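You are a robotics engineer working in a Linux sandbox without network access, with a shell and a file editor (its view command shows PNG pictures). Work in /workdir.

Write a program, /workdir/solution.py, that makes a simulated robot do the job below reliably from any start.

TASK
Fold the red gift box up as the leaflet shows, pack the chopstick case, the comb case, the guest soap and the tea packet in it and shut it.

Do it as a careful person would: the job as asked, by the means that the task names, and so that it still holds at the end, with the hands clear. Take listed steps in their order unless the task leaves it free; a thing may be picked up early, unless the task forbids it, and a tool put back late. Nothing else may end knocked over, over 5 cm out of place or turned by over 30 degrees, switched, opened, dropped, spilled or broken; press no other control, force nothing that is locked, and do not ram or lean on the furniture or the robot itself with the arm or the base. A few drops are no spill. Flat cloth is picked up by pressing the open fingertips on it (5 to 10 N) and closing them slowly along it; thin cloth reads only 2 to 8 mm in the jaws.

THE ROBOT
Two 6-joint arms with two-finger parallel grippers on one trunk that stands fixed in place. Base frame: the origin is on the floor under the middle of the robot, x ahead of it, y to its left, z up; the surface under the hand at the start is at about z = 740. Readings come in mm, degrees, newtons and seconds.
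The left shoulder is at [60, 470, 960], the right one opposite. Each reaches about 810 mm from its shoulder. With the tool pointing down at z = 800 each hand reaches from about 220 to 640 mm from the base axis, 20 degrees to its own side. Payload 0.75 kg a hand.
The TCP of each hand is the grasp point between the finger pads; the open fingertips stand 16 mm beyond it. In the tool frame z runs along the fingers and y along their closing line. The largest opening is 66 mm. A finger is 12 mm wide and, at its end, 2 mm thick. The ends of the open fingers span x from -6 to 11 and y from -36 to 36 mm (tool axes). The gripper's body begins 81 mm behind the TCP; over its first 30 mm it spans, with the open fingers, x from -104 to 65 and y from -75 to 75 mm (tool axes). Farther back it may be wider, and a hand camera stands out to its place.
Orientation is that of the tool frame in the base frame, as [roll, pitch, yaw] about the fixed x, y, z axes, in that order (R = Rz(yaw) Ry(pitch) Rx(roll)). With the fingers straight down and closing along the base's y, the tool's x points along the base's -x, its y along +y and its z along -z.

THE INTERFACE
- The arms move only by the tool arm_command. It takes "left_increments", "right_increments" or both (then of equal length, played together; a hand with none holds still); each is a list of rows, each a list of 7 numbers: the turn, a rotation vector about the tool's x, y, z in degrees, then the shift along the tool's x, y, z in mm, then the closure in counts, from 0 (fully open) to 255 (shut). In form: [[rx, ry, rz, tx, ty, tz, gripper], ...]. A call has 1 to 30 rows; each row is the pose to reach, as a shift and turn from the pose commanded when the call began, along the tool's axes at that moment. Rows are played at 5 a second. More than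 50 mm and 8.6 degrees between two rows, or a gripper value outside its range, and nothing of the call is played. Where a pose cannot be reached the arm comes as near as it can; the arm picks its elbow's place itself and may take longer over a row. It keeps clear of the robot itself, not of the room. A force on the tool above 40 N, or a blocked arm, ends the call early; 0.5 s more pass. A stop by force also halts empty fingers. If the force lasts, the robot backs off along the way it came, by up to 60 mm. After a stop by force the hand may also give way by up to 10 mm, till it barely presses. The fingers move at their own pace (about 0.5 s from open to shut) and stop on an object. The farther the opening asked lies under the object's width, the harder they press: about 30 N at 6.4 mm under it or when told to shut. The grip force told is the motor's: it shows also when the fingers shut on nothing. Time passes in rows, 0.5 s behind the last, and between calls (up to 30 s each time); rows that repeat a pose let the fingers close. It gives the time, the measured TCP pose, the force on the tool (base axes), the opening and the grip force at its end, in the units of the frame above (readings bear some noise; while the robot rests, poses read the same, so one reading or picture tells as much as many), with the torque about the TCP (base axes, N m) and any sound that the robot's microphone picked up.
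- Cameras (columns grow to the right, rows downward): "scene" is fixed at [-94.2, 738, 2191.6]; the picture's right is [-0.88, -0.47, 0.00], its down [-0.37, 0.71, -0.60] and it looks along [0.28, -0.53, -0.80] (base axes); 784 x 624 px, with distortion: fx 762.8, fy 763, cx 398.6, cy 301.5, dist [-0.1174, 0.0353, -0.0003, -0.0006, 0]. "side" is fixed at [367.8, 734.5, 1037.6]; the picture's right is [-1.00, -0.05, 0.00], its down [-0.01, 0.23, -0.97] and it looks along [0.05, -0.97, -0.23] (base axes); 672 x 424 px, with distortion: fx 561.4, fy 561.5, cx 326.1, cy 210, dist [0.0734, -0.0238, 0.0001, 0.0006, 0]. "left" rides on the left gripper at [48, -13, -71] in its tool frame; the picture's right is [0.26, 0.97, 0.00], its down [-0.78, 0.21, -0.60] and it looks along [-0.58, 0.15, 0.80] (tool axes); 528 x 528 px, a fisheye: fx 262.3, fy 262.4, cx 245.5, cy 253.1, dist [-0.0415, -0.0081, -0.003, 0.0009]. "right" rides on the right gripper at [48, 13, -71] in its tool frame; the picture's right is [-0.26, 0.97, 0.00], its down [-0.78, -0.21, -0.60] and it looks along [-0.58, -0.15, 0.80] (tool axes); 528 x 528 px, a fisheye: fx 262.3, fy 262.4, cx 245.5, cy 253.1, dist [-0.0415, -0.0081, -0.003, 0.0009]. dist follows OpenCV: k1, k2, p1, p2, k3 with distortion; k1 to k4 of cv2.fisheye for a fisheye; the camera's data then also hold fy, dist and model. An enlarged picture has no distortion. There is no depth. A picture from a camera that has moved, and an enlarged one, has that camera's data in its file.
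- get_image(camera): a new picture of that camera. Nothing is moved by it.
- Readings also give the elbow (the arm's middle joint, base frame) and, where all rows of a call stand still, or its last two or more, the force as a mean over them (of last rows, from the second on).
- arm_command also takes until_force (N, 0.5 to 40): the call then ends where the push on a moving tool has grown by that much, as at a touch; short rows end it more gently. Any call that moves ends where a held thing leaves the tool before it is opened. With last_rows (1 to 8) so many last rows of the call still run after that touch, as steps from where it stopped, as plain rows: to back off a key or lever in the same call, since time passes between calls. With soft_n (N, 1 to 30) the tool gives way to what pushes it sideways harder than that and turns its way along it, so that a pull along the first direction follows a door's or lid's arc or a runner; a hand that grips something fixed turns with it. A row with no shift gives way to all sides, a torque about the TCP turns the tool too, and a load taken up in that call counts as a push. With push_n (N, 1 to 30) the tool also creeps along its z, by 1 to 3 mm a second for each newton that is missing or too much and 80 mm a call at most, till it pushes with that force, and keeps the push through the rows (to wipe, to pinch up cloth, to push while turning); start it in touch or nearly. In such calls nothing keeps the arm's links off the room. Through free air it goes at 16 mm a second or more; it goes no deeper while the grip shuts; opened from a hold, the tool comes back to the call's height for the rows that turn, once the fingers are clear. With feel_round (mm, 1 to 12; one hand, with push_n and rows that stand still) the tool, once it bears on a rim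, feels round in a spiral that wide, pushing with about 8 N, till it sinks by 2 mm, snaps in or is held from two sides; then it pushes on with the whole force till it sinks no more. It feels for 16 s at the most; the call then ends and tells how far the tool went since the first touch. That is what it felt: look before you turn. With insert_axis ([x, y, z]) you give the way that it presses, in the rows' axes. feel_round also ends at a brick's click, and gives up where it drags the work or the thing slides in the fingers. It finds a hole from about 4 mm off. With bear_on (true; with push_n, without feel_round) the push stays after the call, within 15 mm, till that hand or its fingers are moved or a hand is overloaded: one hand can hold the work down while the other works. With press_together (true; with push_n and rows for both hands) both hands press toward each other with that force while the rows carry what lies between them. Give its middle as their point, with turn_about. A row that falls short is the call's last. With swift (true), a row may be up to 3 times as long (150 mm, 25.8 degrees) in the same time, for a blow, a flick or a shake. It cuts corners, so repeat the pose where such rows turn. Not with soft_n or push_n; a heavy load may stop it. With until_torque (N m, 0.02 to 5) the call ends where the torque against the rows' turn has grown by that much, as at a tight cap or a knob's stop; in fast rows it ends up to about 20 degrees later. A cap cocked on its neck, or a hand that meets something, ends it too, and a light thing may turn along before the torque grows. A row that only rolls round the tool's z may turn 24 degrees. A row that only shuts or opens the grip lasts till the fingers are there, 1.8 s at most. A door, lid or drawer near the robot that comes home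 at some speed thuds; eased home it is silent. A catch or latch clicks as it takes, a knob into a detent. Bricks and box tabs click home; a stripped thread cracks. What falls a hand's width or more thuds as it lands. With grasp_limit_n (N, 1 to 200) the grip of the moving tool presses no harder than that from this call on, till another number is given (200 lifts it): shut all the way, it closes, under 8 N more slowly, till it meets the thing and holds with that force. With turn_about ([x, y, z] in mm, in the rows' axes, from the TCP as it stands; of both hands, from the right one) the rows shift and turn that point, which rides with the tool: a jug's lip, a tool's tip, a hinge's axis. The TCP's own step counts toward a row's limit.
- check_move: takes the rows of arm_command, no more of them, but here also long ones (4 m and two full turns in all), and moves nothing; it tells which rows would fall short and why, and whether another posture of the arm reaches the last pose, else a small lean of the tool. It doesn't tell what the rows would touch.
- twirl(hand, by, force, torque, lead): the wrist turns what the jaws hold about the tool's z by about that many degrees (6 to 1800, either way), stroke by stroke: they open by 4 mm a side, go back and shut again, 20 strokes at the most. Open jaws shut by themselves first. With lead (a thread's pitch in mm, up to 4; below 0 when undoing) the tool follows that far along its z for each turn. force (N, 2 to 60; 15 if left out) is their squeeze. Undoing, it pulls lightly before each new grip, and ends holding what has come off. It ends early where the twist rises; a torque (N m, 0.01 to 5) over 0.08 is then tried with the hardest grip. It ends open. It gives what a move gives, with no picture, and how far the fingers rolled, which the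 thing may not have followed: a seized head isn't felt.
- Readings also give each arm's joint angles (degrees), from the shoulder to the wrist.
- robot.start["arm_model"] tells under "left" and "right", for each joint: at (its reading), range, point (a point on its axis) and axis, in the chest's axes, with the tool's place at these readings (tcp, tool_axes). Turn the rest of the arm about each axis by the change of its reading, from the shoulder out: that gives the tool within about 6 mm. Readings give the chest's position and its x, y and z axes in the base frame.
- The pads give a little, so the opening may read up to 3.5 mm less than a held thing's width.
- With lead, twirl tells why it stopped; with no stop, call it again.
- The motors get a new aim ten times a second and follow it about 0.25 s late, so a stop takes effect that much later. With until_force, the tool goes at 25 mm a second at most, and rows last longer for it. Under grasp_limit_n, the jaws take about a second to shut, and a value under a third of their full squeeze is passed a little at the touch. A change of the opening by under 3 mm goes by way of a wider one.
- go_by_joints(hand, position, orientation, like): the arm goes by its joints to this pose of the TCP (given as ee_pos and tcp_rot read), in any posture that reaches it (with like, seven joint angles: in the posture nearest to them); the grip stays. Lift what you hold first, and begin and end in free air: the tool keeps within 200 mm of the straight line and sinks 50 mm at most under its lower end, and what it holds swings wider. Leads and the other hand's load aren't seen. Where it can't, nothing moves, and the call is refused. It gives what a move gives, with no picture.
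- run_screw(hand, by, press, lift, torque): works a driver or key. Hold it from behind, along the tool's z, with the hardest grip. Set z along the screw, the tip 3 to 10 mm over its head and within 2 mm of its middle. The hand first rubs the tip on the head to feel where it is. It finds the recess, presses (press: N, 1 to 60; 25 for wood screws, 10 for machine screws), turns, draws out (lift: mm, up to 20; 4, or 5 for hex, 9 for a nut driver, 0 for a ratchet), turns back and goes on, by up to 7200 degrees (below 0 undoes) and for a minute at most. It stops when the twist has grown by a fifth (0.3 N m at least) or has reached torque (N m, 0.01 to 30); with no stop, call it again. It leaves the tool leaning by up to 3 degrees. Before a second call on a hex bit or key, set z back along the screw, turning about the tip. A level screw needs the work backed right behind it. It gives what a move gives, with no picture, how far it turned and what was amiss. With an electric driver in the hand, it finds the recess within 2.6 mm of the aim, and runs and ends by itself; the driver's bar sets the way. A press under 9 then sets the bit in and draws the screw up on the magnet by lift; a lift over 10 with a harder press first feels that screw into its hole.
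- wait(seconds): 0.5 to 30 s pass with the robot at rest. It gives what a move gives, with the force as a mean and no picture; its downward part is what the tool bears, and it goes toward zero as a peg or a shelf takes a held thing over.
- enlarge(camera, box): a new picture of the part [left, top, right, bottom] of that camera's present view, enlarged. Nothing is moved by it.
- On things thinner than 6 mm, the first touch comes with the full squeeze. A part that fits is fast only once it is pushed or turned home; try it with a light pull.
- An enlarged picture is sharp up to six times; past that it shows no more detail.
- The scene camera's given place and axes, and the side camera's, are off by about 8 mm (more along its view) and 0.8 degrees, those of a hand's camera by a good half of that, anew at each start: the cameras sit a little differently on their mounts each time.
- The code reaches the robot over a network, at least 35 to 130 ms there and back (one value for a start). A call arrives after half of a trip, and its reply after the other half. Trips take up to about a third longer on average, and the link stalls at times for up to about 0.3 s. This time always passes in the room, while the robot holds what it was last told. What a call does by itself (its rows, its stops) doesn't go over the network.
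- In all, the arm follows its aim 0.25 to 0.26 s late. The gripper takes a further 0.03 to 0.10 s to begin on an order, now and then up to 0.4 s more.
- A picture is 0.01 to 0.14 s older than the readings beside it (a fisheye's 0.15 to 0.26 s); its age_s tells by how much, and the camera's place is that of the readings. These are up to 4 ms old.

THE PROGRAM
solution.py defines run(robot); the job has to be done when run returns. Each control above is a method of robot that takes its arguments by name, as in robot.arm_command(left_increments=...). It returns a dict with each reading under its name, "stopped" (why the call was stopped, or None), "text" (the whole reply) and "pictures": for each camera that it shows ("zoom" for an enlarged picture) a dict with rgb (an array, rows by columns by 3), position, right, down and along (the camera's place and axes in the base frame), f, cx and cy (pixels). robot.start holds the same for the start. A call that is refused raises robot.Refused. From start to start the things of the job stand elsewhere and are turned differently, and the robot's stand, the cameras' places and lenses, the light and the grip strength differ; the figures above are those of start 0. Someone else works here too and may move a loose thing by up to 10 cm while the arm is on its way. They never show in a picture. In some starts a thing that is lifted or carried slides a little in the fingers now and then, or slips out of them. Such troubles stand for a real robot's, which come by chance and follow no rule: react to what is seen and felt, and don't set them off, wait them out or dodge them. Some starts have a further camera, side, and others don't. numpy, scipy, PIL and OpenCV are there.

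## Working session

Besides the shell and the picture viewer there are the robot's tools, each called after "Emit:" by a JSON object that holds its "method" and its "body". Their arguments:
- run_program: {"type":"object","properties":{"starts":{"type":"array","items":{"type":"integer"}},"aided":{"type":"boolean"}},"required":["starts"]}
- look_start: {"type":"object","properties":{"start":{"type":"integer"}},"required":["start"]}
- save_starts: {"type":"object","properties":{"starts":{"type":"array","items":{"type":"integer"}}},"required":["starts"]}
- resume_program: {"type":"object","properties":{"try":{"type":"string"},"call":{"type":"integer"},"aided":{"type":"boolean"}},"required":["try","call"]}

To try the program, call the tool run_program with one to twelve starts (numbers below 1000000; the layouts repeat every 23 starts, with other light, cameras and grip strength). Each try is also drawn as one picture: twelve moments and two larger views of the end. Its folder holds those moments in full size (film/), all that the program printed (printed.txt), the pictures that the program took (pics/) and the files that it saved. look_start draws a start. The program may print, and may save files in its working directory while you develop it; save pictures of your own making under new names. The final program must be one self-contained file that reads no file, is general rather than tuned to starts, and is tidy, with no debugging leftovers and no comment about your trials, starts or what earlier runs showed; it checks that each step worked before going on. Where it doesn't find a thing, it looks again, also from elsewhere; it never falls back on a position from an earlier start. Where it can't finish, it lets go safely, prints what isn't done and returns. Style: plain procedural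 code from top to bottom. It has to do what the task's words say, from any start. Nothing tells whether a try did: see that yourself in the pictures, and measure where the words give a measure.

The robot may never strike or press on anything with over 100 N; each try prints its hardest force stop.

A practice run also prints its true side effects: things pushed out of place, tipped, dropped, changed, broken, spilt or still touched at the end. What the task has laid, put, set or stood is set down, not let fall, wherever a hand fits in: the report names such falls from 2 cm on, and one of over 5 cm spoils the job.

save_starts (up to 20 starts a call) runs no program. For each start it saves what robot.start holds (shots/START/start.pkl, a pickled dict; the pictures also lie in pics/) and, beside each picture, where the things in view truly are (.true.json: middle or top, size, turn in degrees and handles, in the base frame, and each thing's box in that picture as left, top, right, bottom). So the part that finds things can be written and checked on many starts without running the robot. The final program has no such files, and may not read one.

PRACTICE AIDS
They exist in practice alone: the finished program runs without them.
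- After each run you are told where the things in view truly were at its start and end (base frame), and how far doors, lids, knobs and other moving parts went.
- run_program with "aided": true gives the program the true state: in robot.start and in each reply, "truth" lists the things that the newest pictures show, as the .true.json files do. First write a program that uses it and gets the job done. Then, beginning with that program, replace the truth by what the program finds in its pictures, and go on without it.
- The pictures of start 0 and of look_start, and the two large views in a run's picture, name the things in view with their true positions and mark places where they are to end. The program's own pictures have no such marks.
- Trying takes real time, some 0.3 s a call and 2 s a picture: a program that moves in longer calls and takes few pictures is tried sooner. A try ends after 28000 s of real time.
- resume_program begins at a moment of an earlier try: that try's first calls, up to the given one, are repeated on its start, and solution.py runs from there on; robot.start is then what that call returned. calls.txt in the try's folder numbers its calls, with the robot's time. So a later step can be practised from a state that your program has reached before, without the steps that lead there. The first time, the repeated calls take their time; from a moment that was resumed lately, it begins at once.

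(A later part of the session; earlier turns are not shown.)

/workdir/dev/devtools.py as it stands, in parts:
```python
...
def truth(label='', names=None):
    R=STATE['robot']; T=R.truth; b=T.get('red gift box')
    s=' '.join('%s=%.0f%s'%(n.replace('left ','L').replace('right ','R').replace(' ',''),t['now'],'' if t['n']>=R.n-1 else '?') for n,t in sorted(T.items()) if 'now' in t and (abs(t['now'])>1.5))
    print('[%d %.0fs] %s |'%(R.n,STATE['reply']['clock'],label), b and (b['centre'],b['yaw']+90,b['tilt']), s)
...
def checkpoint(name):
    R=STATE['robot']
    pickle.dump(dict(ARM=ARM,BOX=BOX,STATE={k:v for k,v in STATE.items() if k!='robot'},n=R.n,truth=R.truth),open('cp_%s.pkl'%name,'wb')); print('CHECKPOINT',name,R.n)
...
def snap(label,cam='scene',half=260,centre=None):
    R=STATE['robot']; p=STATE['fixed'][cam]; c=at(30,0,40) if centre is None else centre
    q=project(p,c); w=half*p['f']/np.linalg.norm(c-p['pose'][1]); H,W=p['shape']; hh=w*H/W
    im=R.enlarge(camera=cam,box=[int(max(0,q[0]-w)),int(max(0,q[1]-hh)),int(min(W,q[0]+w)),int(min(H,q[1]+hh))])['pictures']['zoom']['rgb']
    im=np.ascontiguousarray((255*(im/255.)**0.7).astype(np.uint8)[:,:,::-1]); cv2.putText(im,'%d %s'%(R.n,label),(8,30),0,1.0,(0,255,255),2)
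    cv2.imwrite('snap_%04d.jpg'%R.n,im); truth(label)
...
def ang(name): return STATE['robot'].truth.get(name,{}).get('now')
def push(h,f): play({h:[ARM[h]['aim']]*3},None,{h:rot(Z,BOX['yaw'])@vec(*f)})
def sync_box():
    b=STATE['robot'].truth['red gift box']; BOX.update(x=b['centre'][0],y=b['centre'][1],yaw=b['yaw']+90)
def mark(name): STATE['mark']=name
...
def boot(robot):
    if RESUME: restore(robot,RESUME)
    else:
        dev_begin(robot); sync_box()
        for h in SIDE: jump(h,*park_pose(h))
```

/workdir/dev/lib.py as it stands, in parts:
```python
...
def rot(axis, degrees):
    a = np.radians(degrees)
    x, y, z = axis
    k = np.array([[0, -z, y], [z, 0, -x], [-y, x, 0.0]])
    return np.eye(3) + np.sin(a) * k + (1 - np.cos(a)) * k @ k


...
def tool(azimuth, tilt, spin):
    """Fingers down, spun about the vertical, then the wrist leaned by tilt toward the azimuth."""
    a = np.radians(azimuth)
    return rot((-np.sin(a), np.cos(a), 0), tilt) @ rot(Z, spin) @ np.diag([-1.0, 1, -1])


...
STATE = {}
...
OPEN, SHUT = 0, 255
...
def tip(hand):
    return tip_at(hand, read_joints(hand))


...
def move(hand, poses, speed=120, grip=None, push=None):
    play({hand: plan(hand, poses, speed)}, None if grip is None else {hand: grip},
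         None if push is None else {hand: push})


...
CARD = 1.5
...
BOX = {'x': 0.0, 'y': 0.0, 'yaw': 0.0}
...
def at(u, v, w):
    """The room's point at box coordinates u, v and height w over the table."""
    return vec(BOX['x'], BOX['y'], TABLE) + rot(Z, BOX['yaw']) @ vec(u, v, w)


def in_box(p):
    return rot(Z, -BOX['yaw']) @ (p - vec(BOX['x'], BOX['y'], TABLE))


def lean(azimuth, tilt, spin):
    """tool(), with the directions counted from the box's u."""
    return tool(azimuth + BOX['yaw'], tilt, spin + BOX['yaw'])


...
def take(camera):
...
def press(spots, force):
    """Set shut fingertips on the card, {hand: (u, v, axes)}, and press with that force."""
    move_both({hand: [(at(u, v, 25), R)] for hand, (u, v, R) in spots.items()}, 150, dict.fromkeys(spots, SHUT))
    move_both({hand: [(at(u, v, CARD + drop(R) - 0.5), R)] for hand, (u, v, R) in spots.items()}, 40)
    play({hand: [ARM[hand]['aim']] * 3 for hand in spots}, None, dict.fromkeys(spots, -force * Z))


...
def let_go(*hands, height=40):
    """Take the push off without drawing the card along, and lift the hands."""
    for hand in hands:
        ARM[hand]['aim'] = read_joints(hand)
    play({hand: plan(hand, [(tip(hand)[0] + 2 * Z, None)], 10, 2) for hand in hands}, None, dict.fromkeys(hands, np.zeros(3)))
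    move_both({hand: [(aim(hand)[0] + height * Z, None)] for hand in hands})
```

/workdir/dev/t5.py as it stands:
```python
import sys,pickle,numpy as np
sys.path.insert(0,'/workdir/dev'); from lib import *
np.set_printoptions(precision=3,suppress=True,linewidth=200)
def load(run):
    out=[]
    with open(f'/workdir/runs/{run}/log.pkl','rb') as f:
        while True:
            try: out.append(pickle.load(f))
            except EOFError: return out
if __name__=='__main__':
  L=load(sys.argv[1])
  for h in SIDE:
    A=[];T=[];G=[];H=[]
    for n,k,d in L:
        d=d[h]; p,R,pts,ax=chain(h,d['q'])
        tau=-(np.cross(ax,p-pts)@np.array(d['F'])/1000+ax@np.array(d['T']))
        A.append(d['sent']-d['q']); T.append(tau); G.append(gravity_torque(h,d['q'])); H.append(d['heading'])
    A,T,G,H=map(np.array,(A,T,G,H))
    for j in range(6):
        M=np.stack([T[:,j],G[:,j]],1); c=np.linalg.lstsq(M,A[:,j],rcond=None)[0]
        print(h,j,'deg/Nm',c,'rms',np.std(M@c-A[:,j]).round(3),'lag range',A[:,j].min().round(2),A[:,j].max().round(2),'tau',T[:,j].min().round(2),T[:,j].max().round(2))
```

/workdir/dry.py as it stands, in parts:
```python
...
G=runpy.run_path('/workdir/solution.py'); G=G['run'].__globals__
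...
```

```bash
cd /workdir; cat build.py dev/devtools.py dev/m.py dev/x1.py dry.py
```

```text
import sys,glob
parts=[open(f).read() for f in sorted(glob.glob('/workdir/src/*.py'))]
if len(sys.argv)>1:
    parts.append(open('/workdir/dev/devtools.py').read())
    parts.append('RESUME=%r\n'%(sys.argv[2] if len(sys.argv)>2 else None))
    parts.append(open(sys.argv[1]).read())
open('/workdir/solution.py','w').write(''.join(parts))
open('/workdir/dev/lib.py','w').write(''.join(open(f).read() for f in sorted(glob.glob('/workdir/src/*.py'))))
compile(''.join(parts),'solution.py','exec')


# ---- dev only
import pickle, json, os
np.set_printoptions(precision=1, suppress=True, linewidth=200)
class Counting:
    def __init__(s, robot): s.r=robot; s.n=0; s.start=robot.start; s.Refused=robot.Refused; s.truth={}; s.log=[]; s.eat(robot.start)
    def eat(s, r):
        for t in r.get('truth') or []:
            s.truth[t['name'].replace('red gift box ','').replace(' wall','').replace('lid wing','wing').replace(' flap','')]=dict(t,n=s.n)
    def __getattr__(s, k):
        f=getattr(s.r,k)
        def g(**kw):
            s.n+=1; r=f(**kw); s.eat(r)
            if 'left_force' in r:
                old=STATE['reply']; STATE['reply']=r
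                with open('log.pkl','ab') as fh: pickle.dump((s.n,k,{h:dict(sent=ARM[h]['sent'],aim=ARM[h]['aim'],heading=ARM[h]['heading'],q=read_joints(h),F=r[h+'_force'],T=r[h+'_ft_torque'],gap=r[h+'_finger_gap']) for h in SIDE}),fh)
                STATE['reply']=old
            if r.get('stopped'): print('STOPPED', s.n, r['stopped'])
            for l in r['text'].split('\n'):
                if 'sound' in l or 'heard' in l or 'click' in l or 'short' in l: print('  TEXT', s.n, l)
            return r
        return g
def truth(label='', names=None):
    R=STATE['robot']; T=R.truth; b=T.get('red gift box')
    s=' '.join('%s=%.0f%s'%(n.replace('left ','L').replace('right ','R').replace(' ',''),t['now'],'' if t['n']>=R.n-1 else '?') for n,t in sorted(T.items()) if 'now' in t and (abs(t['now'])>1.5))
    print('[%d %.0fs] %s |'%(R.n,STATE['reply']['clock'],label), b and (b['centre'],b['yaw']+90,b['tilt']), s)
def where(h):
    r=STATE['reply']; print('     ',h,'tip',in_box(tip(h)[0]),'aim',in_box(aim(h)[0]),'F',rot(Z,-BOX['yaw'])@r[h+'_force'],'gap',r[h+'_finger_gap'])
def checkpoint(name):
    R=STATE['robot']
    pickle.dump(dict(ARM=ARM,BOX=BOX,STATE={k:v for k,v in STATE.items() if k!='robot'},n=R.n,truth=R.truth),open('cp_%s.pkl'%name,'wb')); print('CHECKPOINT',name,R.n)
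def restore(robot,path):
    d=pickle.load(open(path,'rb')); R=Counting(robot); begin(R); R.n=d['n']; R.truth=d['truth']
    [ARM[h].update(d['ARM'][h]) for h in SIDE]; BOX.update(d['BOX']); STATE.update(d['STATE']); STATE['robot']=R
    STATE['fish']=dict(model='fisheye',f=262.3,fy=262.4,cx=255,cy=258,dist=[-0.0415,-0.0081,-0.003,0.0009])
def snap(label,cam='scene',half=260,centre=None):
    R=STATE['robot']; p=STATE['fixed'][cam]; c=at(30,0,40) if centre is None else centre
    q=project(p,c); w=half*p['f']/np.linalg.norm(c-p['pose'][1]); H,W=p['shape']; hh=w*H/W
    im=R.enlarge(camera=cam,box=[int(max(0,q[0]-w)),int(max(0,q[1]-hh)),int(min(W,q[0]+w)),int(min(H,q[1]+hh))])['pictures']['zoom']['rgb']
    im=np.ascontiguousarray((255*(im/255.)**0.7).astype(np.uint8)[:,:,::-1]); cv2.putText(im,'%d %s'%(R.n,label),(8,30),0,1.0,(0,255,255),2)
    cv2.imwrite('snap_%04d.jpg'%R.n,im); truth(label)
def dev_begin(robot):
    begin(Counting(robot)); STATE['fish']={k:v for k,v in robot.start['pictures']['right'].items() if k!='rgb'}
    STATE['fixed']={c:dict({k:v for k,v in p.items() if k!='rgb'},pose=camera_pose(p),shape=p['rgb'].shape[:2]) for c,p in robot.start['pictures'].items() if c not in SIDE}
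def snaph(label,hand,point,half=44):
    R=STATE['robot']; p=dict(STATE['fish']); q=project(p,point,hand_camera(hand,read_joints(hand))); q=np.clip(q,half,527-half)
    im=R.enlarge(camera=hand,box=[int(q[0]-half),int(q[1]-half),int(q[0]+half),int(q[1]+half)])['pictures']['zoom']['rgb']
    im=np.ascontiguousarray((255*(im/255.)**0.6).astype(np.uint8)[:,:,::-1]); cv2.putText(im,'%d %s'%(R.n,label),(8,30),0,1.0,(0,255,255),2)
    cv2.imwrite('snap_%04d.jpg'%R.n,im)
def ang(name): return STATE['robot'].truth.get(name,{}).get('now')
def push(h,f): play({h:[ARM[h]['aim']]*3},None,{h:rot(Z,BOX['yaw'])@vec(*f)})
def sync_box():
    b=STATE['robot'].truth['red gift box']; BOX.update(x=b['centre'][0],y=b['centre'][1],yaw=b['yaw']+90)
def mark(name): STATE['mark']=name
def bring(x,y,yaw):
    if "DRY" in globals(): slide_box(x,y,yaw); return
    for k in range(3):
        sync_box()
        if np.hypot(BOX['x']-x,BOX['y']-y)<8 and abs(BOX['yaw']-yaw)<3.5: break
        slide_box(x,y,yaw); print('   hands say %.0f %.0f %.1f'%(BOX['x'],BOX['y'],BOX['yaw']),end=' '); truth('slid')
    sync_box()
def boot(robot):
    if RESUME: restore(robot,RESUME)
    else:
        dev_begin(robot); sync_box()
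        for h in SIDE: jump(h,*park_pose(h))
def start_up(robot):
    dev_begin(robot); sync_box()
    for h in SIDE: jump(h,*park_pose(h))
    for h in SIDE:
        print(h,calibrate(h)); park(h); a=ARM[h]; print(a['offset'],a['shift'],a['mount'],a['band']*10,a['sag']*10)
    for h in SIDE: print(touch_blank(h)); park(h)
    checkpoint('cal')
def bring(x,y,yaw):
    if "DRY" in globals(): slide_box(x,y,yaw); return
    for k in range(3):
        sync_box()
        if np.hypot(BOX['x']-x,BOX['y']-y)<7 and abs(BOX['yaw']-yaw)<3: break
        slide_box(x,y,yaw); truth('slid')
    sync_box()
def run(robot):
    if RESUME: restore(robot,RESUME)
    else: start_up(robot)
    mark('slide'); bring(378,-100,0); mark('front')
    move('right',[(at(-60,-110,90),None)])
    press({'left':(25,15,tool(85,38,10))},14); truth('pressed'); sync_box()
    hand='right'; R=lean(180,3,-90); ahead=way(1,0); along=way(0,1)
    half=33*R[:,1]*np.sign(R[:,1]@ahead); origin=at(-112.6,-32,0)
    pose=lambda d,h,a=0:(origin+d*ahead+h*Z+a*along+half,R)
    def rep(l):
        f=tip(hand)[0]-half-origin; print('  %s d=%.1f z=%.1f front=%s'%(l,f@ahead,f[2],ang('front')),STATE['robot'].truth['red gift box']['centre'])
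    move(hand,[pose(-4,25,10)],150,OPEN); take('right')
    checkpoint('A')
    for k,(pen,lift) in enumerate(((3,4),(4,7),(4,12),(4,20))):
        move(hand,[pose(-4,6,10)],60); move(hand,[pose(-4,-2,10)],30); rep('land')
        move(hand,[pose(pen,-1.2)],15); rep('slid')
        move(hand,[pose(pen+57-np.sqrt(57**2-lift**2),lift)],20); rep('lift')
        if k==3: break
        move(hand,[pose(-4,lift)],30); rep('off')
    for a in (30,45,60,80):
        move(hand,[pose(3+57-57*np.cos(np.radians(a)),57*np.sin(np.radians(a))-a/10)],30); rep(a)
    snap('up')
    move(hand,[pose(15,50),pose(0,60)],40); rep('free')
    checkpoint('B')
def run(robot):
    boot(robot)
    if 'DRY' in globals():
        BOX.update(x=376,y=-93,yaw=1); move('left',[(at(0,10,30),tool(90,35,10))]); move('right',[(at(0,-180,50),lean(-90,0,0))])
    sync_box(); mark('grasp')
    hand='right'; s=SIDE[hand]
    def rep(l): print('  %s'%l,in_box(tip(hand)[0]),[ang(hand+' '+n) for n in ('outer','top','inner')],ang('front'),ang('back'),[STATE['robot'].truth['red gift box'][k] for k in ('centre','yaw','tilt')],STATE['reply'][hand+'_finger_gap'])
    def clamp(a,r,knee=(162,6),pitch=0):
        return at(0,s*(knee[0]+r*np.cos(np.radians(a))),knee[1]+r*np.sin(np.radians(a))),rot(way(0,1),pitch)@lean(90*s,90-a,0)
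    move(hand,[(at(0,s*190,70),None),clamp(45,75)],grip=110); move(hand,[clamp(45,18)],60); rep('in')
    set_grip(hand,SHUT); rep('shut')
    move(hand,[clamp(a,18,(162,6-(a-45)/9)) for a in (60,75,90)],40); rep('90')
    play({hand:[ARM[hand]['aim']]*3},None,{hand:-12*Z}); rep('pressed')
    move(hand,[clamp(a,18,(162,1)) for a in (100,112)],40); rep('112'); 
    move(hand,[clamp(90,18,(162,1))],40); rep('90'); move(hand,[clamp(90,18,(162,3))],40,push=0*Z); rep('eased')
    checkpoint('C')
    p0,R0=aim(hand)
    for name,e in (('front',-1),('back',1)):
        mark(name); let_go('left')
        press({'left':(95*e,45+20*e,tool(95,33,10))},14)
        c=at(56*e,0,0.75)
        for a in (10,20,30,40):
            Q=rot(way(0,e),a); BOX['tip']=(Q,c); BOX[name]=a
            move(hand,[(c+Q@(p0-c),Q@R0)],50); rep('%s %d'%(name,a))
        snap(name)
        move(hand,[(c+Q@(p0-c),Q@R0) for Q in (rot(way(0,e),a) for a in (30,20))],50); BOX['tip']=(np.eye(3),c); BOX[name]=0
        let_go('left',height=60)
        move(hand,[(c+Q@(p0-c),Q@R0) for Q in (rot(way(0,e),a) for a in (10,0))],50); rep('down')
    set_grip(hand,OPEN); move(hand,[(p0+60*Z,R0)]); rep('off'); snap('end')
    checkpoint('D')
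"""Dry run of solution.py against a kinematics-only stand-in: crashes, reach, clearances. usage: dry.py start [panels]"""
import sys,os,pickle,runpy,json,glob,numpy as np
from scipy.spatial.transform import Rotation as Rot
sys.path.insert(0,'/workdir/dev'); import geo,cv2
os.makedirs('/tmp/dry',exist_ok=True); os.chdir('/tmp/dry')
G=runpy.run_path('/workdir/solution.py'); G=G['run'].__globals__
start=int(sys.argv[1]) if len(sys.argv)>1 else 11
class Fake:
    class Refused(Exception): pass
    def __init__(s):
        s.start=pickle.load(open(f'/workdir/shots/{start}/start.pkl','rb')); s.t=0; s.last=dict(s.start)
        s.start['truth']=json.load(open(f'/workdir/shots/{start}/pics/000_scene.true.json'))['things']
    def reply(s,dt):
        s.t+=dt; r=dict(s.last,clock=s.t,text='',stopped=None,truth=[])
        for h,a in G['ARM'].items():
            q=a['aim']; p,R=G['chain'](h,q)[:2]; k=-G['SIDE'][h]
            r[h+'_ee_pos']=p.tolist(); r[h+'_tcp_rot']=Rot.from_matrix(R).as_euler('xyz',degrees=True).tolist()
            j=q*[k,1,1,k,1,k]; r[h+'_joint angles']=[j[0],j[1],0,*j[2:]]; r[h+'_finger_gap']=66*(1-a['grip']/255)
        return r
    def arm_command(s,**k):
        for h in ('left','right'):
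            rows=k.get(h+'_increments')
            if rows:
                n=len(rows); assert n<=30; a=np.vstack([np.zeros(7),rows])
                assert np.linalg.norm(np.diff(a[:,3:6],axis=0),axis=1).max()<50
        return s.reply(n*0.2+0.6)
    def wait(s,seconds): return s.reply(seconds)
    def go_by_joints(s,hand,position,orientation):
        G['ARM'][hand]['aim']=G['solve_joints'](hand,np.array(position),Rot.from_euler('xyz',orientation,degrees=True).as_matrix(),np.array([0,0,90,0,60,0]))
        return s.reply(2.4)
    def get_image(s,camera): s.t+=2; return dict(text='',pictures={camera:dict(s.start['pictures'][camera])})
    def enlarge(s,camera,box): s.t+=2; return dict(text='',pictures={'zoom':dict(s.start['pictures'][camera])})
f=Fake(); WORST={}; JR={}; SH=[]
play=G['play']
def hands_now(qs): return {h:(*G['tip_at'](h,qs[h]),66*(1-G['ARM'][h]['grip']/255)) for h in qs}
def checked(rows,grips=None,*a,**k):
    ARM=G['ARM']; m=G['STATE'].get('mark','')
    for h,g in (grips or {}).items(): ARM[h]['grip']=g
    last={h:ARM[h]['aim'] for h in ARM}
    for i in range(max(len(r) for r in rows.values())):
        qs={h:(rows[h][min(i,len(rows[h])-1)] if h in rows else ARM[h]['aim']) for h in ARM}
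        for key,d in geo.clear(G['BOX'],hands_now(qs),20).items():
            if key[0][1:] in ('fp','fm') and (key[1]=='table' or key[1] in G['PANELS']) and 'f' not in sys.argv[2:]: continue
            if key[1] in G['PANELS'] and d>5: continue
            w=WORST.setdefault(m,{}); w[key]=min(w.get(key,99),d)
        for h in rows:
            JR.setdefault(m,{}).setdefault(h,[]).append(np.r_[qs[h],np.abs(qs[h]-last[h]).max()])
        last=qs
    return play(rows,grips,*a,**k)
G['play']=checked
def snap(label,*a,**k):
    im=geo.draw(G['BOX'],hands_now({h:G['ARM'][h]['aim'] for h in G['ARM']}),views=((180,90),(-90,0),(180,0)),scale=0.7,size=(270,260)); cv2.putText(im,str(label),(5,18),0,.6,(0,0,0),1); SH.append(im)
for n in ('where','truth','snaph','checkpoint','print'): G[n]=lambda *a,**k:None
G['snap']=snap
G['take']=lambda c:None
sb=G['sync_box']; G['sync_box']=lambda *a: sb() if G['BOX']['x']==0 else None
G['calibrate']=G['touch_blank']=lambda h:(8,0)
G['DRY']=True
try: G['run'](f); print('dry ok, time',round(f.t))
finally:
    for m in JR:
        print(m,' '.join('%s/%s:%.0f'%(a,b.replace(' ',''),d) for (a,b),d in WORST.get(m,{}).items()))
        for h,q in JR[m].items():
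            q=np.array(q); print('    ',h[0],'elbow>%d'%q[:,2].min(),'roll %d..%d pitch %d..%d spin %d..%d step %d'%(q[:,3].min(),q[:,3].max(),q[:,4].min(),q[:,4].max(),q[:,5].min(),q[:,5].max(),q[:,6].max()))
    if SH:
        if len(SH)%2: SH.append(SH[0]*0)
        cv2.imwrite('/workdir/pics/g.png',np.vstack([np.hstack(SH[i:i+2]) for i in range(0,len(SH),2)]))
```

```bash
cd /workdir; cat dev/geo.py sheet.py dev/t7.py; ls runs | tail -12; ls runs/034_start9; cat runs/034_start9/printed.txt | head -40
```

```text
"""Clearances between grippers, panels and fixed things (MuJoCo used only as a distance engine)."""
import sys,numpy as np,mujoco,cv2
sys.path.insert(0,'/workdir/dev')
import lib
from scipy.spatial.transform import Rotation as Rot
from scipy.spatial import ConvexHull
def boxv(x0,x1,y0,y1,d0,d1): return [(x,y,-d) for x in (x0,x1) for y in (y0,y1) for d in (d0,d1)]
def finger(s):
    sec=[(0,5,1.5),(46,21.5,22),(66,28,27),(88,22,27)]
    return [(a*w,s*y,-d) for d,w,t in sec for a in (-1,1) for y in (0,t)]
def pieces(h):
    s=lib.SIDE[h]
    return {'fp':finger(1),'fm':finger(-1),'rail':boxv(-23,17,-76,76,88,118),'wrist':boxv(-33,27,-36,36,118,235),
      'fish':boxv(15,62,-13*s-13,-13*s+13,85,112),'dummy':boxv(-113,-65,-23,23,115,158),'strut':boxv(-70,-20,-12,12,125,160)}
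def hull(pts): return np.array(pts,float)
G={}
for h in lib.SIDE:
    for n,v in pieces(h).items(): G[h[0].upper()+n]=hull(v)
    G[h[0].upper()+'fore']=hull([(x,y,z) for x in (0,300) for y in (-24,24) for z in (-24,24)])
for n,p in lib.PANELS.items(): G[n]=hull([(u,v,w) for u,v in p[3] for w in (-.75,.75)])
FIX={'table':(215,900,-800,800,700,740),'plate':(-200,183,-604,604,790,832),'post1':(314,336,284,306,740,820),'post2':(404,426,284,306,740,820),'board':(525,560,220,400,740,885)}
for n,(a,b,c,d,e,f) in FIX.items(): G[n]=hull([(x,y,z) for x in (a,b) for y in (c,d) for z in (e,f)])
G['leaflet']=hull([(x,y,z) for y in (-290,200) for x,z in ((655,740),(670,740),(770,1060),(785,1060))])
names=list(G)
xml='<mujoco><asset>'+''.join('<mesh name="m%d" vertex="%s"/>'%(i,' '.join('%g'%x for x in G[n].ravel()/1000)) for i,n in enumerate(names))+'</asset><worldbody>'+''.join('<body mocap="true"><geom type="mesh" mesh="m%d"/></body>'%i for i in range(len(names)))+'</worldbody></mujoco>'
M=mujoco.MjModel.from_xml_string(xml); D=mujoco.MjData(M); POSE={n:(np.eye(3),np.zeros(3)) for n in names}
def put(n,R,t):
    i=names.index(n); POSE[n]=(R,t); D.mocap_pos[i]=t/1000; D.mocap_quat[i]=np.roll(Rot.from_matrix(R).as_quat(),1)
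def pose(box,hands):
    Q,c=box.get('tip',(np.eye(3),np.zeros(3)))
    for n,(R,t) in lib.frames(box).items(): put(n,Q@R,c+Q@(t-c))
    for h,(p,R,gap) in hands.items():
        k=h[0].upper()
        for n in pieces(h): put(k+n,R,p+R@np.array([0,{'fp':gap/2,'fm':-gap/2}.get(n,0),0]))
        q=lib.solve_joints(h,p-R@lib.TIP,R,lib.vec(0,0,90,0,60,0))
        if q is None: put(k+'fore',np.eye(3),lib.vec(0,0,3000)); continue
        pts=lib.chain(h,q)[2]; a=lib.unit(pts[4]-pts[2]); b=lib.unit(np.cross(lib.Z,a)); put(k+'fore',np.stack([a,b,np.cross(a,b)],1),pts[2])
    mujoco.mj_kinematics(M,D)
def clear(box,hands,limit=25,panels=True):
    pose(box,hands); out={}
    own={h:[n for n in names if n[0]==h[0].upper()] for h in hands}
    pairs=[(a,b) for h in hands for a in own[h] for b in list(FIX)+['leaflet']+(list(lib.PANELS) if panels else [])]
    if len(hands)==2: pairs+=[(a,b) for a in own['left'] for b in own['right']]
    for a,b in pairs:
        i,j=names.index(a),names.index(b)
        if np.linalg.norm(D.geom_xpos[i]-D.geom_xpos[j])>M.geom_rbound[i]+M.geom_rbound[j]+limit/1000: continue
        d=mujoco.mj_geomDistance(M,D,i,j,limit/1000,None)*1000
        if d<limit-1e-6: out[a,b]=d
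    return out
def draw(box,hands,views=((0,90),(90,0),(180,0)),scale=1.1,size=(500,420),centre=None):
    pose(box,hands); ims=[]; c=np.array([box['x']+20,box['y'],830]) if centre is None else centre
    for az,el in views:
        a,e=np.radians([az,el]); f=-np.array([np.cos(a)*np.cos(e),np.sin(a)*np.cos(e),np.sin(e)]); r=np.array([-np.sin(a),np.cos(a),0]); u=np.cross(r,f)
        im=np.full((size[1],size[0],3),245,np.uint8); items=[]
        for n in names:
            if n[0] in 'LR' and {'L':'left','R':'right'}[n[0]] not in hands: continue
            R,t=POSE[n]; P=G[n]@R.T+t-c; items.append((-1e9*(n=='table')-(P@f).mean(),n,np.stack([P@r,-P@u],1)*scale+np.array(size)/2))
        for _,n,P in sorted(items,key=lambda x:x[0]):
            H=cv2.convexHull(np.int32(P*8)); col=(60,60,220) if n in lib.PANELS else (200,120,40) if n[0]=='L' else (60,160,60) if n[0]=='R' else (170,170,170)
            o=im.copy(); cv2.fillConvexPoly(o,H,col,cv2.LINE_AA,3); im=cv2.addWeighted(o,.35,im,.65,0); cv2.polylines(im,[H],True,tuple(x//2 for x in col),1,cv2.LINE_AA,3)
        ims.append(im)
    return np.hstack(ims)
import sys,glob,cv2,numpy as np
run=sys.argv[1]; cols=int(sys.argv[2]) if len(sys.argv)>2 else 4; a=int(sys.argv[3]) if len(sys.argv)>3 else 0; b=int(sys.argv[4]) if len(sys.argv)>4 else 999
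d=sorted(glob.glob('/workdir/runs/*'+run+'*'))[-1]
fs=sorted(glob.glob(d+'/snap_*.jpg'))[a:b]; w=min(784,1600//cols); h=int(w*0.78)
ims=[cv2.resize(cv2.imread(f),(w,h),interpolation=cv2.INTER_AREA) for f in fs]
while len(ims)%cols: ims.append(np.zeros((h,w,3),np.uint8))
cv2.imwrite('/workdir/pics/v.png',np.vstack([np.hstack(ims[i:i+cols]) for i in range(0,len(ims),cols)])); print(d,len(fs))
from t5 import *
import lib,glob
np.set_printoptions(precision=1,suppress=True,linewidth=200)
run=sorted(glob.glob('/workdir/runs/*'+sys.argv[1]+'*'))[-1].split('/')[-1]
L=load(run); cp=sorted(glob.glob(f'/workdir/runs/{run}/cp_*.pkl')+sys.argv[5:])[0]
d=pickle.load(open(cp,'rb')); lib.ARM.update(d['ARM'])
for n,k,e in L:
    if int(sys.argv[3])<=n<=int(sys.argv[4]):
        for h in SIDE:
            if h[0] in sys.argv[2]:
                x=e[h]; print(n,h[0],'tip',tip_at(h,x['q'])[0],'aim',tip_at(h,x['aim'])[0],'sent',tip_at(h,x['sent'])[0],'F',np.array(x['F']),'gap',x['gap'])
023_start9
024_start9
025_start9
026_start9
027_start9
028_start9
029_start9
030_start9
031_start9
032_start9
033_start9
034_start9
calls.txt
cp_C.pkl
cp_D.pkl
film
film.png
log.pkl
pics
printed.txt
snap_0108.jpg
snap_0122.jpg
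snap_0129.jpg
solution.py
  in [  -2.1 -175.1   19.9] [3.5, 27.9, 3.6] 0.1 0.0 [[376.0, -93.0, 741.0], -89.0, 0] 38.0
  shut [  -1.6 -174.    19.3] [4.2, 33.3, 6.8] 0.1 0.0 [[376.0, -93.0, 741.0], -89.0, 0] 0.6
  90 [  -1.8 -159.3   21.3] [-0.1, 72.7, 17.0] 0.1 0.0 [[376.0, -93.0, 741.0], -89.0, 0] 0.6
  pressed [  -1.6 -159.4   21.2] [-0.3, 72.9, 17.2] 0.1 0.0 [[376.0, -93.0, 741.0], -89.0, 0] 0.6
  112 [  -1.3 -153.9   19.5] [-0.3, 62.3, 50.9] 0.1 0.0 [[376.0, -93.0, 741.0], -89.0, 0] 0.7
  90 [  -1.5 -162.1   18.4] [-0.2, 20.1, 70.4] 0.1 0.0 [[376.0, -93.0, 741.0], -89.0, 0] 0.6
  eased [  -1.5 -161.8   19.8] [0.0, 37.1, 52.6] 0.1 0.0 [[376.0, -93.0, 741.0], -89.0, 0] 0.6
CHECKPOINT C 98
  front 10 [  -5.  -161.2   30.2] [0.9, 40.1, 49.3] 9.9 -0.6 [[374.0, -92.0, 751.0], -89.0, 10] 0.6
  front 20 [ -11.  -161.5   38.4] [0.5, 41.1, 48.6] 20.0 -0.6 [[371.0, -92.0, 760.0], -89.0, 20] 0.6
  front 30 [ -17.9 -161.2   45.1] [0.3, 41.5, 48.5] 29.3 -0.6 [[368.0, -92.0, 768.0], -89.0, 29] 0.6
  front 40 [ -25.7 -161.6   51. ] [0.3, 42.1, 47.5] 38.8 -0.6 [[362.0, -92.0, 776.0], -89.0, 39] 0.6
[108 157s] front | ([362.0, -92.0, 776.0], 1.0, 39) front=39 Rinner=48 Rtop=42
  down [   0.2 -160.7   21.4] [-0.1, 42.7, 47.4] 16.2 -0.7 [[373.0, -92.0, 742.0], -88.0, 1] 0.6
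  back 10 [   5.  -159.9   32.7] [1.5, 41.5, 46.6] 16.2 10.3 [[375.0, -91.0, 752.0], -88.0, 11] 0.6
  back 20 [  10.7 -159.6   41.3] [1.0, 41.9, 46.6] 16.2 19.1 [[377.0, -91.0, 762.0], -88.0, 21] 0.6
  back 30 [  18.6 -159.6   49.1] [1.1, 41.5, 46.6] 16.2 29.0 [[382.0, -91.0, 771.0], -88.0, 31] 0.6
  back 40 [  26.8 -159.5   54.2] [0.3, 42.2, 47.0] 16.2 38.9 [[387.0, -90.0, 779.0], -88.0, 41] 0.6
[122 173s] back | ([387.0, -90.0, 779.0], 2.0, 41) back=39 front=16? lid=2 Rinner=47 Rtop=42
  down [   1.2 -161.3   20.8] [-0.0, 40.0, 50.0] 16.2 12.8 [[376.0, -92.0, 742.0], -88.0, 1] 0.6
  off [  -1.8 -162.9   79.4] [1.6, 37.8, 38.9] 16.2 12.8 [[378.0, -92.0, 753.0], -88.0, 13] 66.0
[129 181s] end | ([378.0, -92.0, 753.0], 2.0, 13) back=13 front=16? Rinner=39 Router=2 Rtop=38
CHECKPOINT D 129
```

View /workdir/start0/pics/000_scene.png

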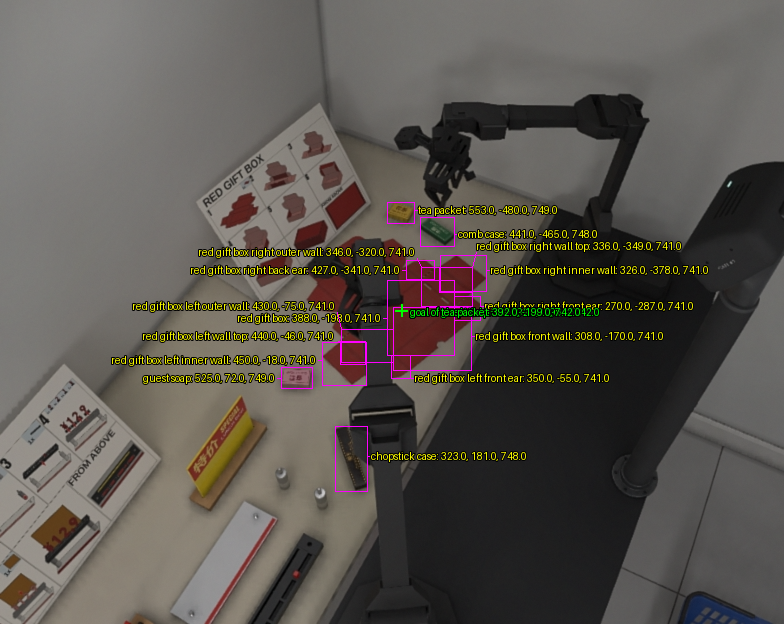

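```bash
cd /workdir; cp dev/x1.py dev/x1_grasp_pitch.py; cat >> dev/devtools.py <<'EOF'
def rep(l,hand,*names):
    b=STATE['robot'].truth['red gift box']; r=STATE['reply']
    print('  [%d] %s'%(STATE['robot'].n,l),in_box(tip(hand)[0]),'F',rot(Z,-BOX['yaw'])@r[hand+'_force'],' '.join('%s=%s'%(n,ang(n)) for n in names),b['centre'],b['yaw']+90,b['tilt'],'gap',r[hand+'_finger_gap'])
def steps(hand,name,items,speed=60,names=(),**k):
    for a,pose in items:
        old=BOX.get(name,0); BOX[name]=a
        STATE['blend']=(name,old,a)
        move(hand,[pose],speed,**k); STATE['blend']=None; rep('%s %s'%(name,a),hand,name,*names)
EOF
python3 - <<'EOF'
s=open('/workdir/dry.py').read()
s=s.replace("    for i in range(max(len(r) for r in rows.values())):\n","    N=max(len(r) for r in rows.values())\n    for i in range(N):\n        if G['STATE'].get('blend'): n,a0,a1=G['STATE']['blend']; G['BOX'][n]=a0+(a1-a0)*(i+1)/N\n")
s=s.replace("('where','truth','snaph','checkpoint','print')","('where','truth','snaph','checkpoint','print','rep')")
open('/workdir/dry.py','w').write(s)
EOF
cat > dev/x2.py <<'EOF'
def on_wall(e,a,r,v,off):
    c,s=np.cos(np.radians(a)),np.sin(np.radians(a))
    return at(e*(56+r*c+off*s),v,CARD/2+r*s-off*c)
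def run(robot):
    boot(robot)
    if 'DRY' in globals():
        BOX.update({'x':376,'y':-92,'yaw':2,'front':16,'back':13,'right top':38,'right inner':39}); move('left',[(at(95,65,80),tool(95,33,10))],grip=SHUT); move('right',[(at(0,-163,80),lean(-90,0,0))])
    else: BOX.update(x=376,y=-92,yaw=2)
    mark('hold'); H=lean(112,35,-170)
    move('left',[(at(0,90,110),lean(100,30,-80)),(at(-25,40,60),H)])
    press({'left':(-25,40,H)},18); truth('pressed'); sync_box()
    mark('under'); hand='right'; R=lean(-90,43,0)
    move(hand,[(at(120,-190,90),lean(-90,20,0)),(at(168,-165,30),R),(at(168,-152,4),R)],grip=SHUT); take('right')
    move(hand,[(at(168,-135,4),R)],40); rep('under',hand,'back','lid','right wing')
    mark('lift'); N=('lid','right wing')
    steps(hand,'back',[(a,(on_wall(1,a,112,-131,off),lean(az,T,0))) for a,off,az,T in ((22,12,-90,52),(35,10,-90,55),(55,10,-85,55),(80,9,-75,52),(100,6,-60,48))],names=N)
    snap('100'); mark('slide')
    steps(hand,'back',[(a,(on_wall(1,a,r,v,5),lean(az,T,0))) for a,r,v,az,T in ((108,80,-95,-45,42),(112,48,-50,-35,36))],names=N)
    snap('112'); mark('away')
    let_go('left',height=5); move('left',[(at(-50,110,90),H),(at(-30,230,130),lean(112,15,-170))]); rep('away',hand,'back')
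    mark('flat')
    steps(hand,'back',[(a,(on_wall(1,a,48,-50,off),lean(az,T,0))) for a,off,az,T in ((130,5,-45,25),(150,4,-60,15),(172,2,-90,10))],names=N)
    push(hand,(0,0,-12)); rep('pressed',hand,'back'); snap('flat')
    move(hand,[(on_wall(1,170,48,-50,4),None)],push=0*Z)
    mark('release')
    steps(hand,'back',[(a,(on_wall(1,a,48,-50,off),lean(az,T,0))) for a,off,az,T in ((140,5,-50,20),(115,5,-35,36),(97,15,-35,45))],names=N)
    move(hand,[(at(100,-190,110),lean(-60,25,0))]); snap('end'); checkpoint('E')
EOF
python3 build.py dev/x2.py && python3 dry.py 9
```

```text
dry ok, time 52
 
     l elbow>60 roll -29..-1 pitch 46..73 spin -37..-22 step 7
     r elbow>109 roll 0..0 pitch 51..73 spin 22..31 step 4
hold 
     l elbow>62 roll -29..-10 pitch 11..47 spin -31..123 step 5
under Rrail/table:17
     r elbow>76 roll 4..53 pitch 50..59 spin -25..25 step 7
lift Rrail/table:20
     r elbow>77 roll 46..65 pitch 58..78 spin -32..-7 step 3
slide Lfish/leftwing:0
     r elbow>66 roll 31..44 pitch 78..82 spin -5..17 step 3
away Lfish/leftwing:-2 Lrail/tuck:0
     l elbow>87 roll -18..-6 pitch 12..43 spin 122..126 step 5
flat 
     r elbow>71 roll 11..30 pitch 40..76 spin 16..30 step 7
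release 
     r elbow>50 roll 16..37 pitch 46..94 spin 2..25 step 7
```

```bash
cd /workdir; sed -i 's/H=lean(112,35,-170)/H=lean(92,33,-175)/; s/(at(-25,40,60),H)/(at(-40,65,60),H)/; s/(-25,40,H)/(-40,65,H)/; s/(112,48,-50,-35,36)/(118,45,-50,-35,32)/; s/(at(-50,110,90),H),(at(-30,230,130),lean(112,15,-170))/(at(-60,130,70),H),(at(-60,230,130),lean(100,15,-170))/; s/a,48,-50/a,45,-50/; s/170,48/170,45/' dev/x2.py; python3 build.py dev/x2.py && python3 dry.py 9
```

```text
dry ok, time 52
 
     l elbow>60 roll -29..-1 pitch 46..73 spin -37..-22 step 7
     r elbow>109 roll 0..0 pitch 51..73 spin 22..31 step 4
hold 
     l elbow>62 roll -46..-22 pitch 22..47 spin -31..157 step 6
under Rrail/table:17
     r elbow>76 roll 4..53 pitch 50..59 spin -25..25 step 7
lift Rrail/table:20
     r elbow>77 roll 46..65 pitch 58..78 spin -32..-7 step 3
slide Lfish/leftwing:-10 Lwrist/leftwing:-4 Lrail/lid:-1 Lrail/tuck:0
     r elbow>69 roll 28..44 pitch 78..80 spin -5..17 step 2
away Lrail/lid:-4 Lrail/tuck:-7 Lwrist/leftwing:-5 Lfish/leftwing:-14 Lrail/leftwing:5
     l elbow>91 roll -47..-10 pitch 22..43 spin 124..160 step 11
flat 
     r elbow>75 roll 11..27 pitch 40..71 spin 17..30 step 6
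release 
     r elbow>50 roll 16..37 pitch 47..94 spin 2..25 step 7
```

```bash
cd /workdir; sed -i 's/H=lean(92,33,-175)/H=lean(92,42,3)/; s/(at(0,90,110),lean(100,30,-80)),(at(-40,65,60),H)/(at(-42,86,70),H)/; s/(-40,65,H)/(-42,86,H)/; s/(at(-60,130,70),H),(at(-60,230,130),lean(100,15,-170))/(at(-50,150,40),H),(at(-60,240,120),lean(100,15,0))/' dev/x2.py; python3 build.py dev/x2.py && python3 dry.py 9
```

```text
dry ok, time 46
 
     l elbow>60 roll -29..-1 pitch 46..73 spin -37..-22 step 7
     r elbow>109 roll 0..0 pitch 51..73 spin 22..31 step 4
hold Lrail/table:16
     l elbow>69 roll -89..-33 pitch 22..42 spin -32..25 step 10
under Lrail/table:16 Rrail/table:17
     r elbow>76 roll 4..53 pitch 50..59 spin -25..25 step 7
lift Lrail/table:16 Rrail/table:20
     r elbow>77 roll 46..65 pitch 58..78 spin -32..-7 step 3
slide Lrail/table:16 Lrail/lid:0 Lrail/leftwing:0 Lwrist/leftwing:4
     r elbow>69 roll 28..44 pitch 78..80 spin -5..17 step 2
away Lrail/table:17 Lrail/lid:0 Lrail/leftwing:-1 Lwrist/leftwing:1
     l elbow>101 roll -91..-11 pitch 22..41 spin -42..31 step 19
flat 
     r elbow>75 roll 11..27 pitch 40..71 spin 17..30 step 6
release 
     r elbow>50 roll 16..37 pitch 47..94 spin 2..25 step 7
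```

```bash
cd /workdir; sed -i 's/(118,45,-50,-35,32)/(115,45,-50,-35,34)/' dev/x2.py; python3 build.py dev/x2.py /workdir/runs/034_start9/cp_D.pkl
```

```text
(no output)
```

Emit:
{"method": "resume_program", "body": {"try": "034_start9", "call": 129, "aided": true}}

```text
start 9: the program ran to its end; ended at 217 s after 30 calls; force stops 0; side effects: none; picture: runs/035_start9/film.png
truly, at the start (base frame, mm): red gift box middle [362.0, -110.0, 741.0], turned -92.0 degrees; chopstick case middle [322.0, 215.0, 748.0], turned -45.0 degrees; red gift box inside top [366.0, -110.0, 742.0], turned -92.0 degrees; comb case middle [309.0, -510.0, 748.0], turned -144.0 degrees; guest soap middle [538.0, 106.0, 749.0], turned 88.0 degrees; tea packet middle [552.0, -375.0, 749.0], turned 98.0 degrees; red gift box right inner wall middle [357.0, -300.0, 741.0], turned to 0.0 degrees (shut 90.0, open 0.0); red gift box right wall top middle [358.0, -270.0, 741.0], turned to 0.0 degrees (shut 90.0, open 0.0); red gift box left front ear middle [283.0, 15.0, 741.0], turned to -0.0 degrees (shut 90.0, open 0.0); red gift box right outer wall middle [359.0, -239.0, 741.0], turned to 0.0 degrees (shut 90.0, open 0.0); red gift box left outer wall middle [366.0, 20.0, 741.0], turned to 0.0 degrees (shut 90.0, open 0.0); red gift box left wall top middle [367.0, 51.0, 741.0], turned to 0.0 degrees (shut 90.0, open 0.0); red gift box right back ear middle [442.0, -235.0, 741.0], turned to 0.0 degrees (shut 90.0, open 0.0); red gift box left inner wall middle [367.0, 81.0, 741.0], turned to 0.0 degrees (shut 90.0, open 0.0); red gift box right front ear middle [276.0, -230.0, 741.0], turned to -0.0 degrees (shut 90.0, open 0.0); red gift box front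 wall middle [278.0, -107.0, 741.0], turned to 0.0 degrees (shut 90.0, open 0.0)
truly, at the end (base frame, mm): red gift box middle [382.0, -90.0, 749.0], turned -86.0 degrees; chopstick case middle [322.0, 215.0, 748.0], turned -45.0 degrees; red gift box inside top [386.0, -90.0, 749.0], turned -86.0 degrees; comb case middle [309.0, -510.0, 748.0], turned -144.0 degrees; guest soap middle [538.0, 106.0, 749.0], turned 88.0 degrees; tea packet middle [552.0, -375.0, 749.0], turned 98.0 degrees; red gift box right inner wall middle [399.0, -256.0, 781.0], turned to 38.7 degrees (shut 90.0, open 0.0); red gift box right back ear middle [473.0, -207.0, 741.0], turned to 0.0 degrees (shut 90.0, open 0.0); red gift box left inner wall middle [368.0, 100.0, 749.0], turned to -0.0 degrees (shut 90.0, open 0.0); red gift box right wall top middle [394.0, -249.0, 753.0], turned to 37.5 degrees (shut 90.0, open 0.0); red gift box left wall top middle [370.0, 70.0, 749.0], turned to 0.3 degrees (shut 90.0, open 0.0); red gift box right outer wall middle [392.0, -219.0, 750.0], turned to 2.4 degrees (shut 90.0, open 0.0); red gift box right lid wing middle [559.0, -191.0, 743.0], turned to 3.7 degrees (shut 90.0, open 0.0); red gift box left front ear middle [293.0, 27.0, 767.0], turned to 0.0 degrees (shut 90.0, open 0.0); red gift box left outer wall middle [372.0, 39.0, 749.0], turned to 0.1 degrees (shut 90.0, open 0.0); red gift box right front ear middle [311.0, -219.0, 767.0], turned to 0.0 degrees (shut 90.0, open 0.0)
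truly, parts that move: red gift box right inner wall turns from 90 (shut) to 0 (open) degrees: 0 at the start, 0 to 70.4 on the way, 38.7 at the end; red gift box right wall top turns from 90 (shut) to 0 (open) degrees: 0 at the start, 0 to 72.9 on the way, 37.5 at the end; red gift box left front ear turns from 90 (shut) to 0 (open) degrees: -0 at the start, -0 to 0.1 on the way, 0 at the end; red gift box right outer wall turns from 90 (shut) to 0 (open) degrees: 0 at the start, -0.3 to 4.2 on the way, 2.4 at the end; red gift box left outer wall turns from 90 (shut) to 0 (open) degrees: 0 at the start, 0 to 0.4 on the way, 0.1 at the end; red gift box left wall top turns from 90 (shut) to 0 (open) degrees: 0 at the start, 0 to 0.4 on the way, 0.3 at the end; red gift box right back ear turns from 90 (shut) to 0 (open) degrees: 0 at the start, 0 to 0.1 on the way, 0 at the end; red gift box left inner wall turns from 90 (shut) to 0 (open) degrees: 0 at the start, 0 to 0 on the way, -0 at the end
s] pressed | ([377.0, -92.0, 741.0], 2.0, 0) back=13? front=16 Rinner=39 Router=2 Rtop=38
  [136] under [ 169.4 -139.3    7.2] F [-10.4  -2.8   4.6] back=11.9 lid=-0.0 right wing=-0.0 [377.0, -92.0, 741.0] 2.0 0 gap 0.0
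  [137] back 22 [ 166.1 -133.7   29.6] F [12.3  1.4 -7.2] back=19.3 lid=0.1 right wing=8.4 [379.0, -91.0, 741.0] 3.0 0 gap 0.0
  [138] back 35 [ 154.6 -132.6   51.5] F [11.9  1.4 -7.8] back=28.0 lid=2.2 right wing=13.8 [379.0, -91.0, 741.0] 3.0 0 gap 0.0
  [139] back 55 [ 129.  -131.6   85.3] F [11.2  2.8 -5.4] back=28.0 lid=2.2 right wing=3.7 [381.0, -90.0, 741.0] 4.0 0 gap 0.0
  [140] back 80 [  83.3 -131.   108.8] F [ 6.2  1.1 -4.1] back=28.0 lid=2.2 right wing=3.7 [381.0, -90.0, 741.0] 4.0 0 gap 0.0
  [141] back 100 [  41.5 -133.   108.3] F [ 3.2  0.4 -5.3] back=28.0 lid=2.2 right wing=3.7 [381.0, -90.0, 741.0] 4.0 0 gap 0.0
[142 197s] 100 | ([381.0, -90.0, 741.0], 4.0, 0) back=28? front=16 lid=2? Rinner=39 Router=2 Rtop=38 Rwing=4?
  [143] back 108 [ 35.8 -95.   78. ] F [-10.   -3.4   2.3] back=28.0 lid=2.2 right wing=3.7 [381.0, -90.0, 741.0] 4.0 0 gap 0.0
  [144] back 115 [ 41.9 -49.   46.5] F [-9.2 -6.   2.8] back=7.9 lid=2.2 right wing=3.7 [381.0, -90.0, 741.0] 4.0 0 gap 0.0
[145 201s] 112 | ([381.0, -90.0, 741.0], 4.0, 0) back=8 front=16 lid=2? Rinner=39 Router=2 Rtop=38 Rwing=4?
  [148] away [ 42.7 -48.7  46.7] F [-7.9 -4.6  2.4] back=8.7 [382.0, -90.0, 749.0] 4.0 8 gap 0.0
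  [149] back 130 [ 31.  -49.8  36.7] F [10.   6.6 -4.8] back=8.7 lid=-1.3 right wing=3.7 [382.0, -90.0, 749.0] 4.0 8 gap 0.0
  [150] back 150 [ 19.3 -48.1  26.4] F [ 9.6  7.3 -4.6] back=8.7 lid=-1.3 right wing=3.7 [382.0, -90.0, 749.0] 4.0 8 gap 0.0
  [151] back 172 [ 12.6 -48.7   9.3] F [ 8.9  6.5 -4.9] back=8.7 lid=-1.3 right wing=3.7 [382.0, -90.0, 748.0] 4.0 7 gap 0.0
  [152] pressed [ 10.8 -51.2   6.8] F [ 3.7  3.7 -0.7] back=8.7 [382.0, -90.0, 745.0] 4.0 5 gap 0.0
[153 210s] flat | ([382.0, -90.0, 745.0], 4.0, 5) back=9 front=16 Rinner=39 Router=2 Rtop=38 Rwing=4?
  [155] back 140 [ 23.6 -48.2  36.3] F [-8.5 -4.8  1.9] back=8.7 lid=-1.3 right wing=3.7 [382.0, -90.0, 749.0] 4.0 8 gap 0.0
  [156] back 115 [ 42.3 -49.4  46.1] F [-12.5  -5.6   2.4] back=8.7 lid=-1.3 right wing=3.7 [382.0, -90.0, 749.0] 4.0 8 gap 0.0
  [157] back 97 [ 66.  -49.2  51.1] F [-15.3  -7.1   2.3] back=8.7 lid=-1.3 right wing=3.7 [382.0, -90.0, 749.0] 4.0 8 gap 0.0
[159 216s] end | ([382.0, -90.0, 749.0], 4.0, 8) back=9? front=16? Rinner=39 Router=2 Rtop=38 Rwing=4
CHECKPOINT E 159
```

```bash
cd /workdir; python3 - <<'EOF'
s=open('dev/x2.py').read()
s=s.replace("H=lean(92,42,3)","H=lean(88,50,-90)").replace("(-42,86,H)},18","(-38,84,H)},22").replace("(at(-42,86,70),H)","(at(-38,84,70),H)")
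s=s.replace("[(a,(on_wall(1,a,112,-131,off),lean(az,T,0))) for a,off,az,T in ((22,12,-90,52),(35,10,-90,55),(55,10,-85,55),(80,9,-75,52),(100,6,-60,48))]",
 "[(a,(on_wall(1,a,112,v,off),lean(az,T,0))) for a,v,off,az,T in ((18,-130,17,-90,51),(28,-122,22,-90,59),(42,-115,22,-90,68),(60,-112,16,-85,70),(80,-110,10,-75,65),(100,-105,6,-60,55))]")
s=s.replace("((108,80,-95,-45,42),(115,45,-50,-35,34))","((110,80,-70,-45,42),(120,45,-20,-35,30),(138,45,-20,-50,22))")
s=s.replace("((130,5,-45,25),(150,4,-60,15),(172,2,-90,10))","((155,4,-60,15),(172,2,-90,10))").replace("a,45,-50","a,45,-20").replace("170,45,-50","170,45,-20")
s=s.replace("(at(-50,150,40),H),(at(-60,240,120),lean(100,15,0))","(at(-45,150,40),H),(at(-60,240,120),lean(100,15,-60))")
open('dev/x2.py','w').write(s)
EOF
python3 build.py dev/x2.py && python3 dry.py 9
```

```text
dry ok, time 50
 
     l elbow>60 roll -29..-1 pitch 46..73 spin -37..-22 step 7
     r elbow>109 roll 0..0 pitch 51..73 spin 22..31 step 4
hold Lfish/table:12
     l elbow>64 roll -103..-31 pitch 26..44 spin -30..132 step 10
under Lfish/table:12 Rrail/table:17
     r elbow>76 roll 4..53 pitch 50..59 spin -25..25 step 7
lift Lfish/table:12 Rrail/table:14
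     r elbow>76 roll 52..77 pitch 58..80 spin -41..-9 step 4
slide Lfish/table:12 Ldummy/leftwing:-3 Lrail/leftwing:-5 Lstrut/leftwing:0 Lwrist/leftwing:0
     r elbow>65 roll 25..49 pitch 61..80 spin -5..22 step 8
away Lrail/leftwing:-5 Lfish/table:13
     l elbow>102 roll -103..-10 pitch 23..41 spin 16..137 step 21
flat 
     r elbow>83 roll 10..22 pitch 43..56 spin 24..34 step 4
release 
     r elbow>42 roll 15..38 pitch 49..95 spin 2..29 step 8
```

```bash
cd /workdir; sed -i 's/lean(88,50,-90)/lean(88,52,-90)/; s/-38,84/-38,88/g; s/(138,45/(132,45/' dev/x2.py; python3 build.py dev/x2.py && python3 dry.py 9 | grep -v '   '; python3 build.py dev/x2.py /workdir/runs/034_start9/cp_D.pkl
```

```text
dry ok, time 50
 
hold Lfish/table:8 Lfish/leftinner:0
under Lfish/table:8 Lfish/leftinner:0 Rrail/table:17
lift Lfish/table:8 Lfish/leftinner:0 Rrail/table:14
slide Lrail/leftwing:0 Lfish/table:8 Lfish/leftinner:0 Ldummy/leftwing:-3 Lwrist/leftwing:0
away Lrail/leftwing:0 Lfish/table:9 Lfish/leftinner:0
flat 
release 
```

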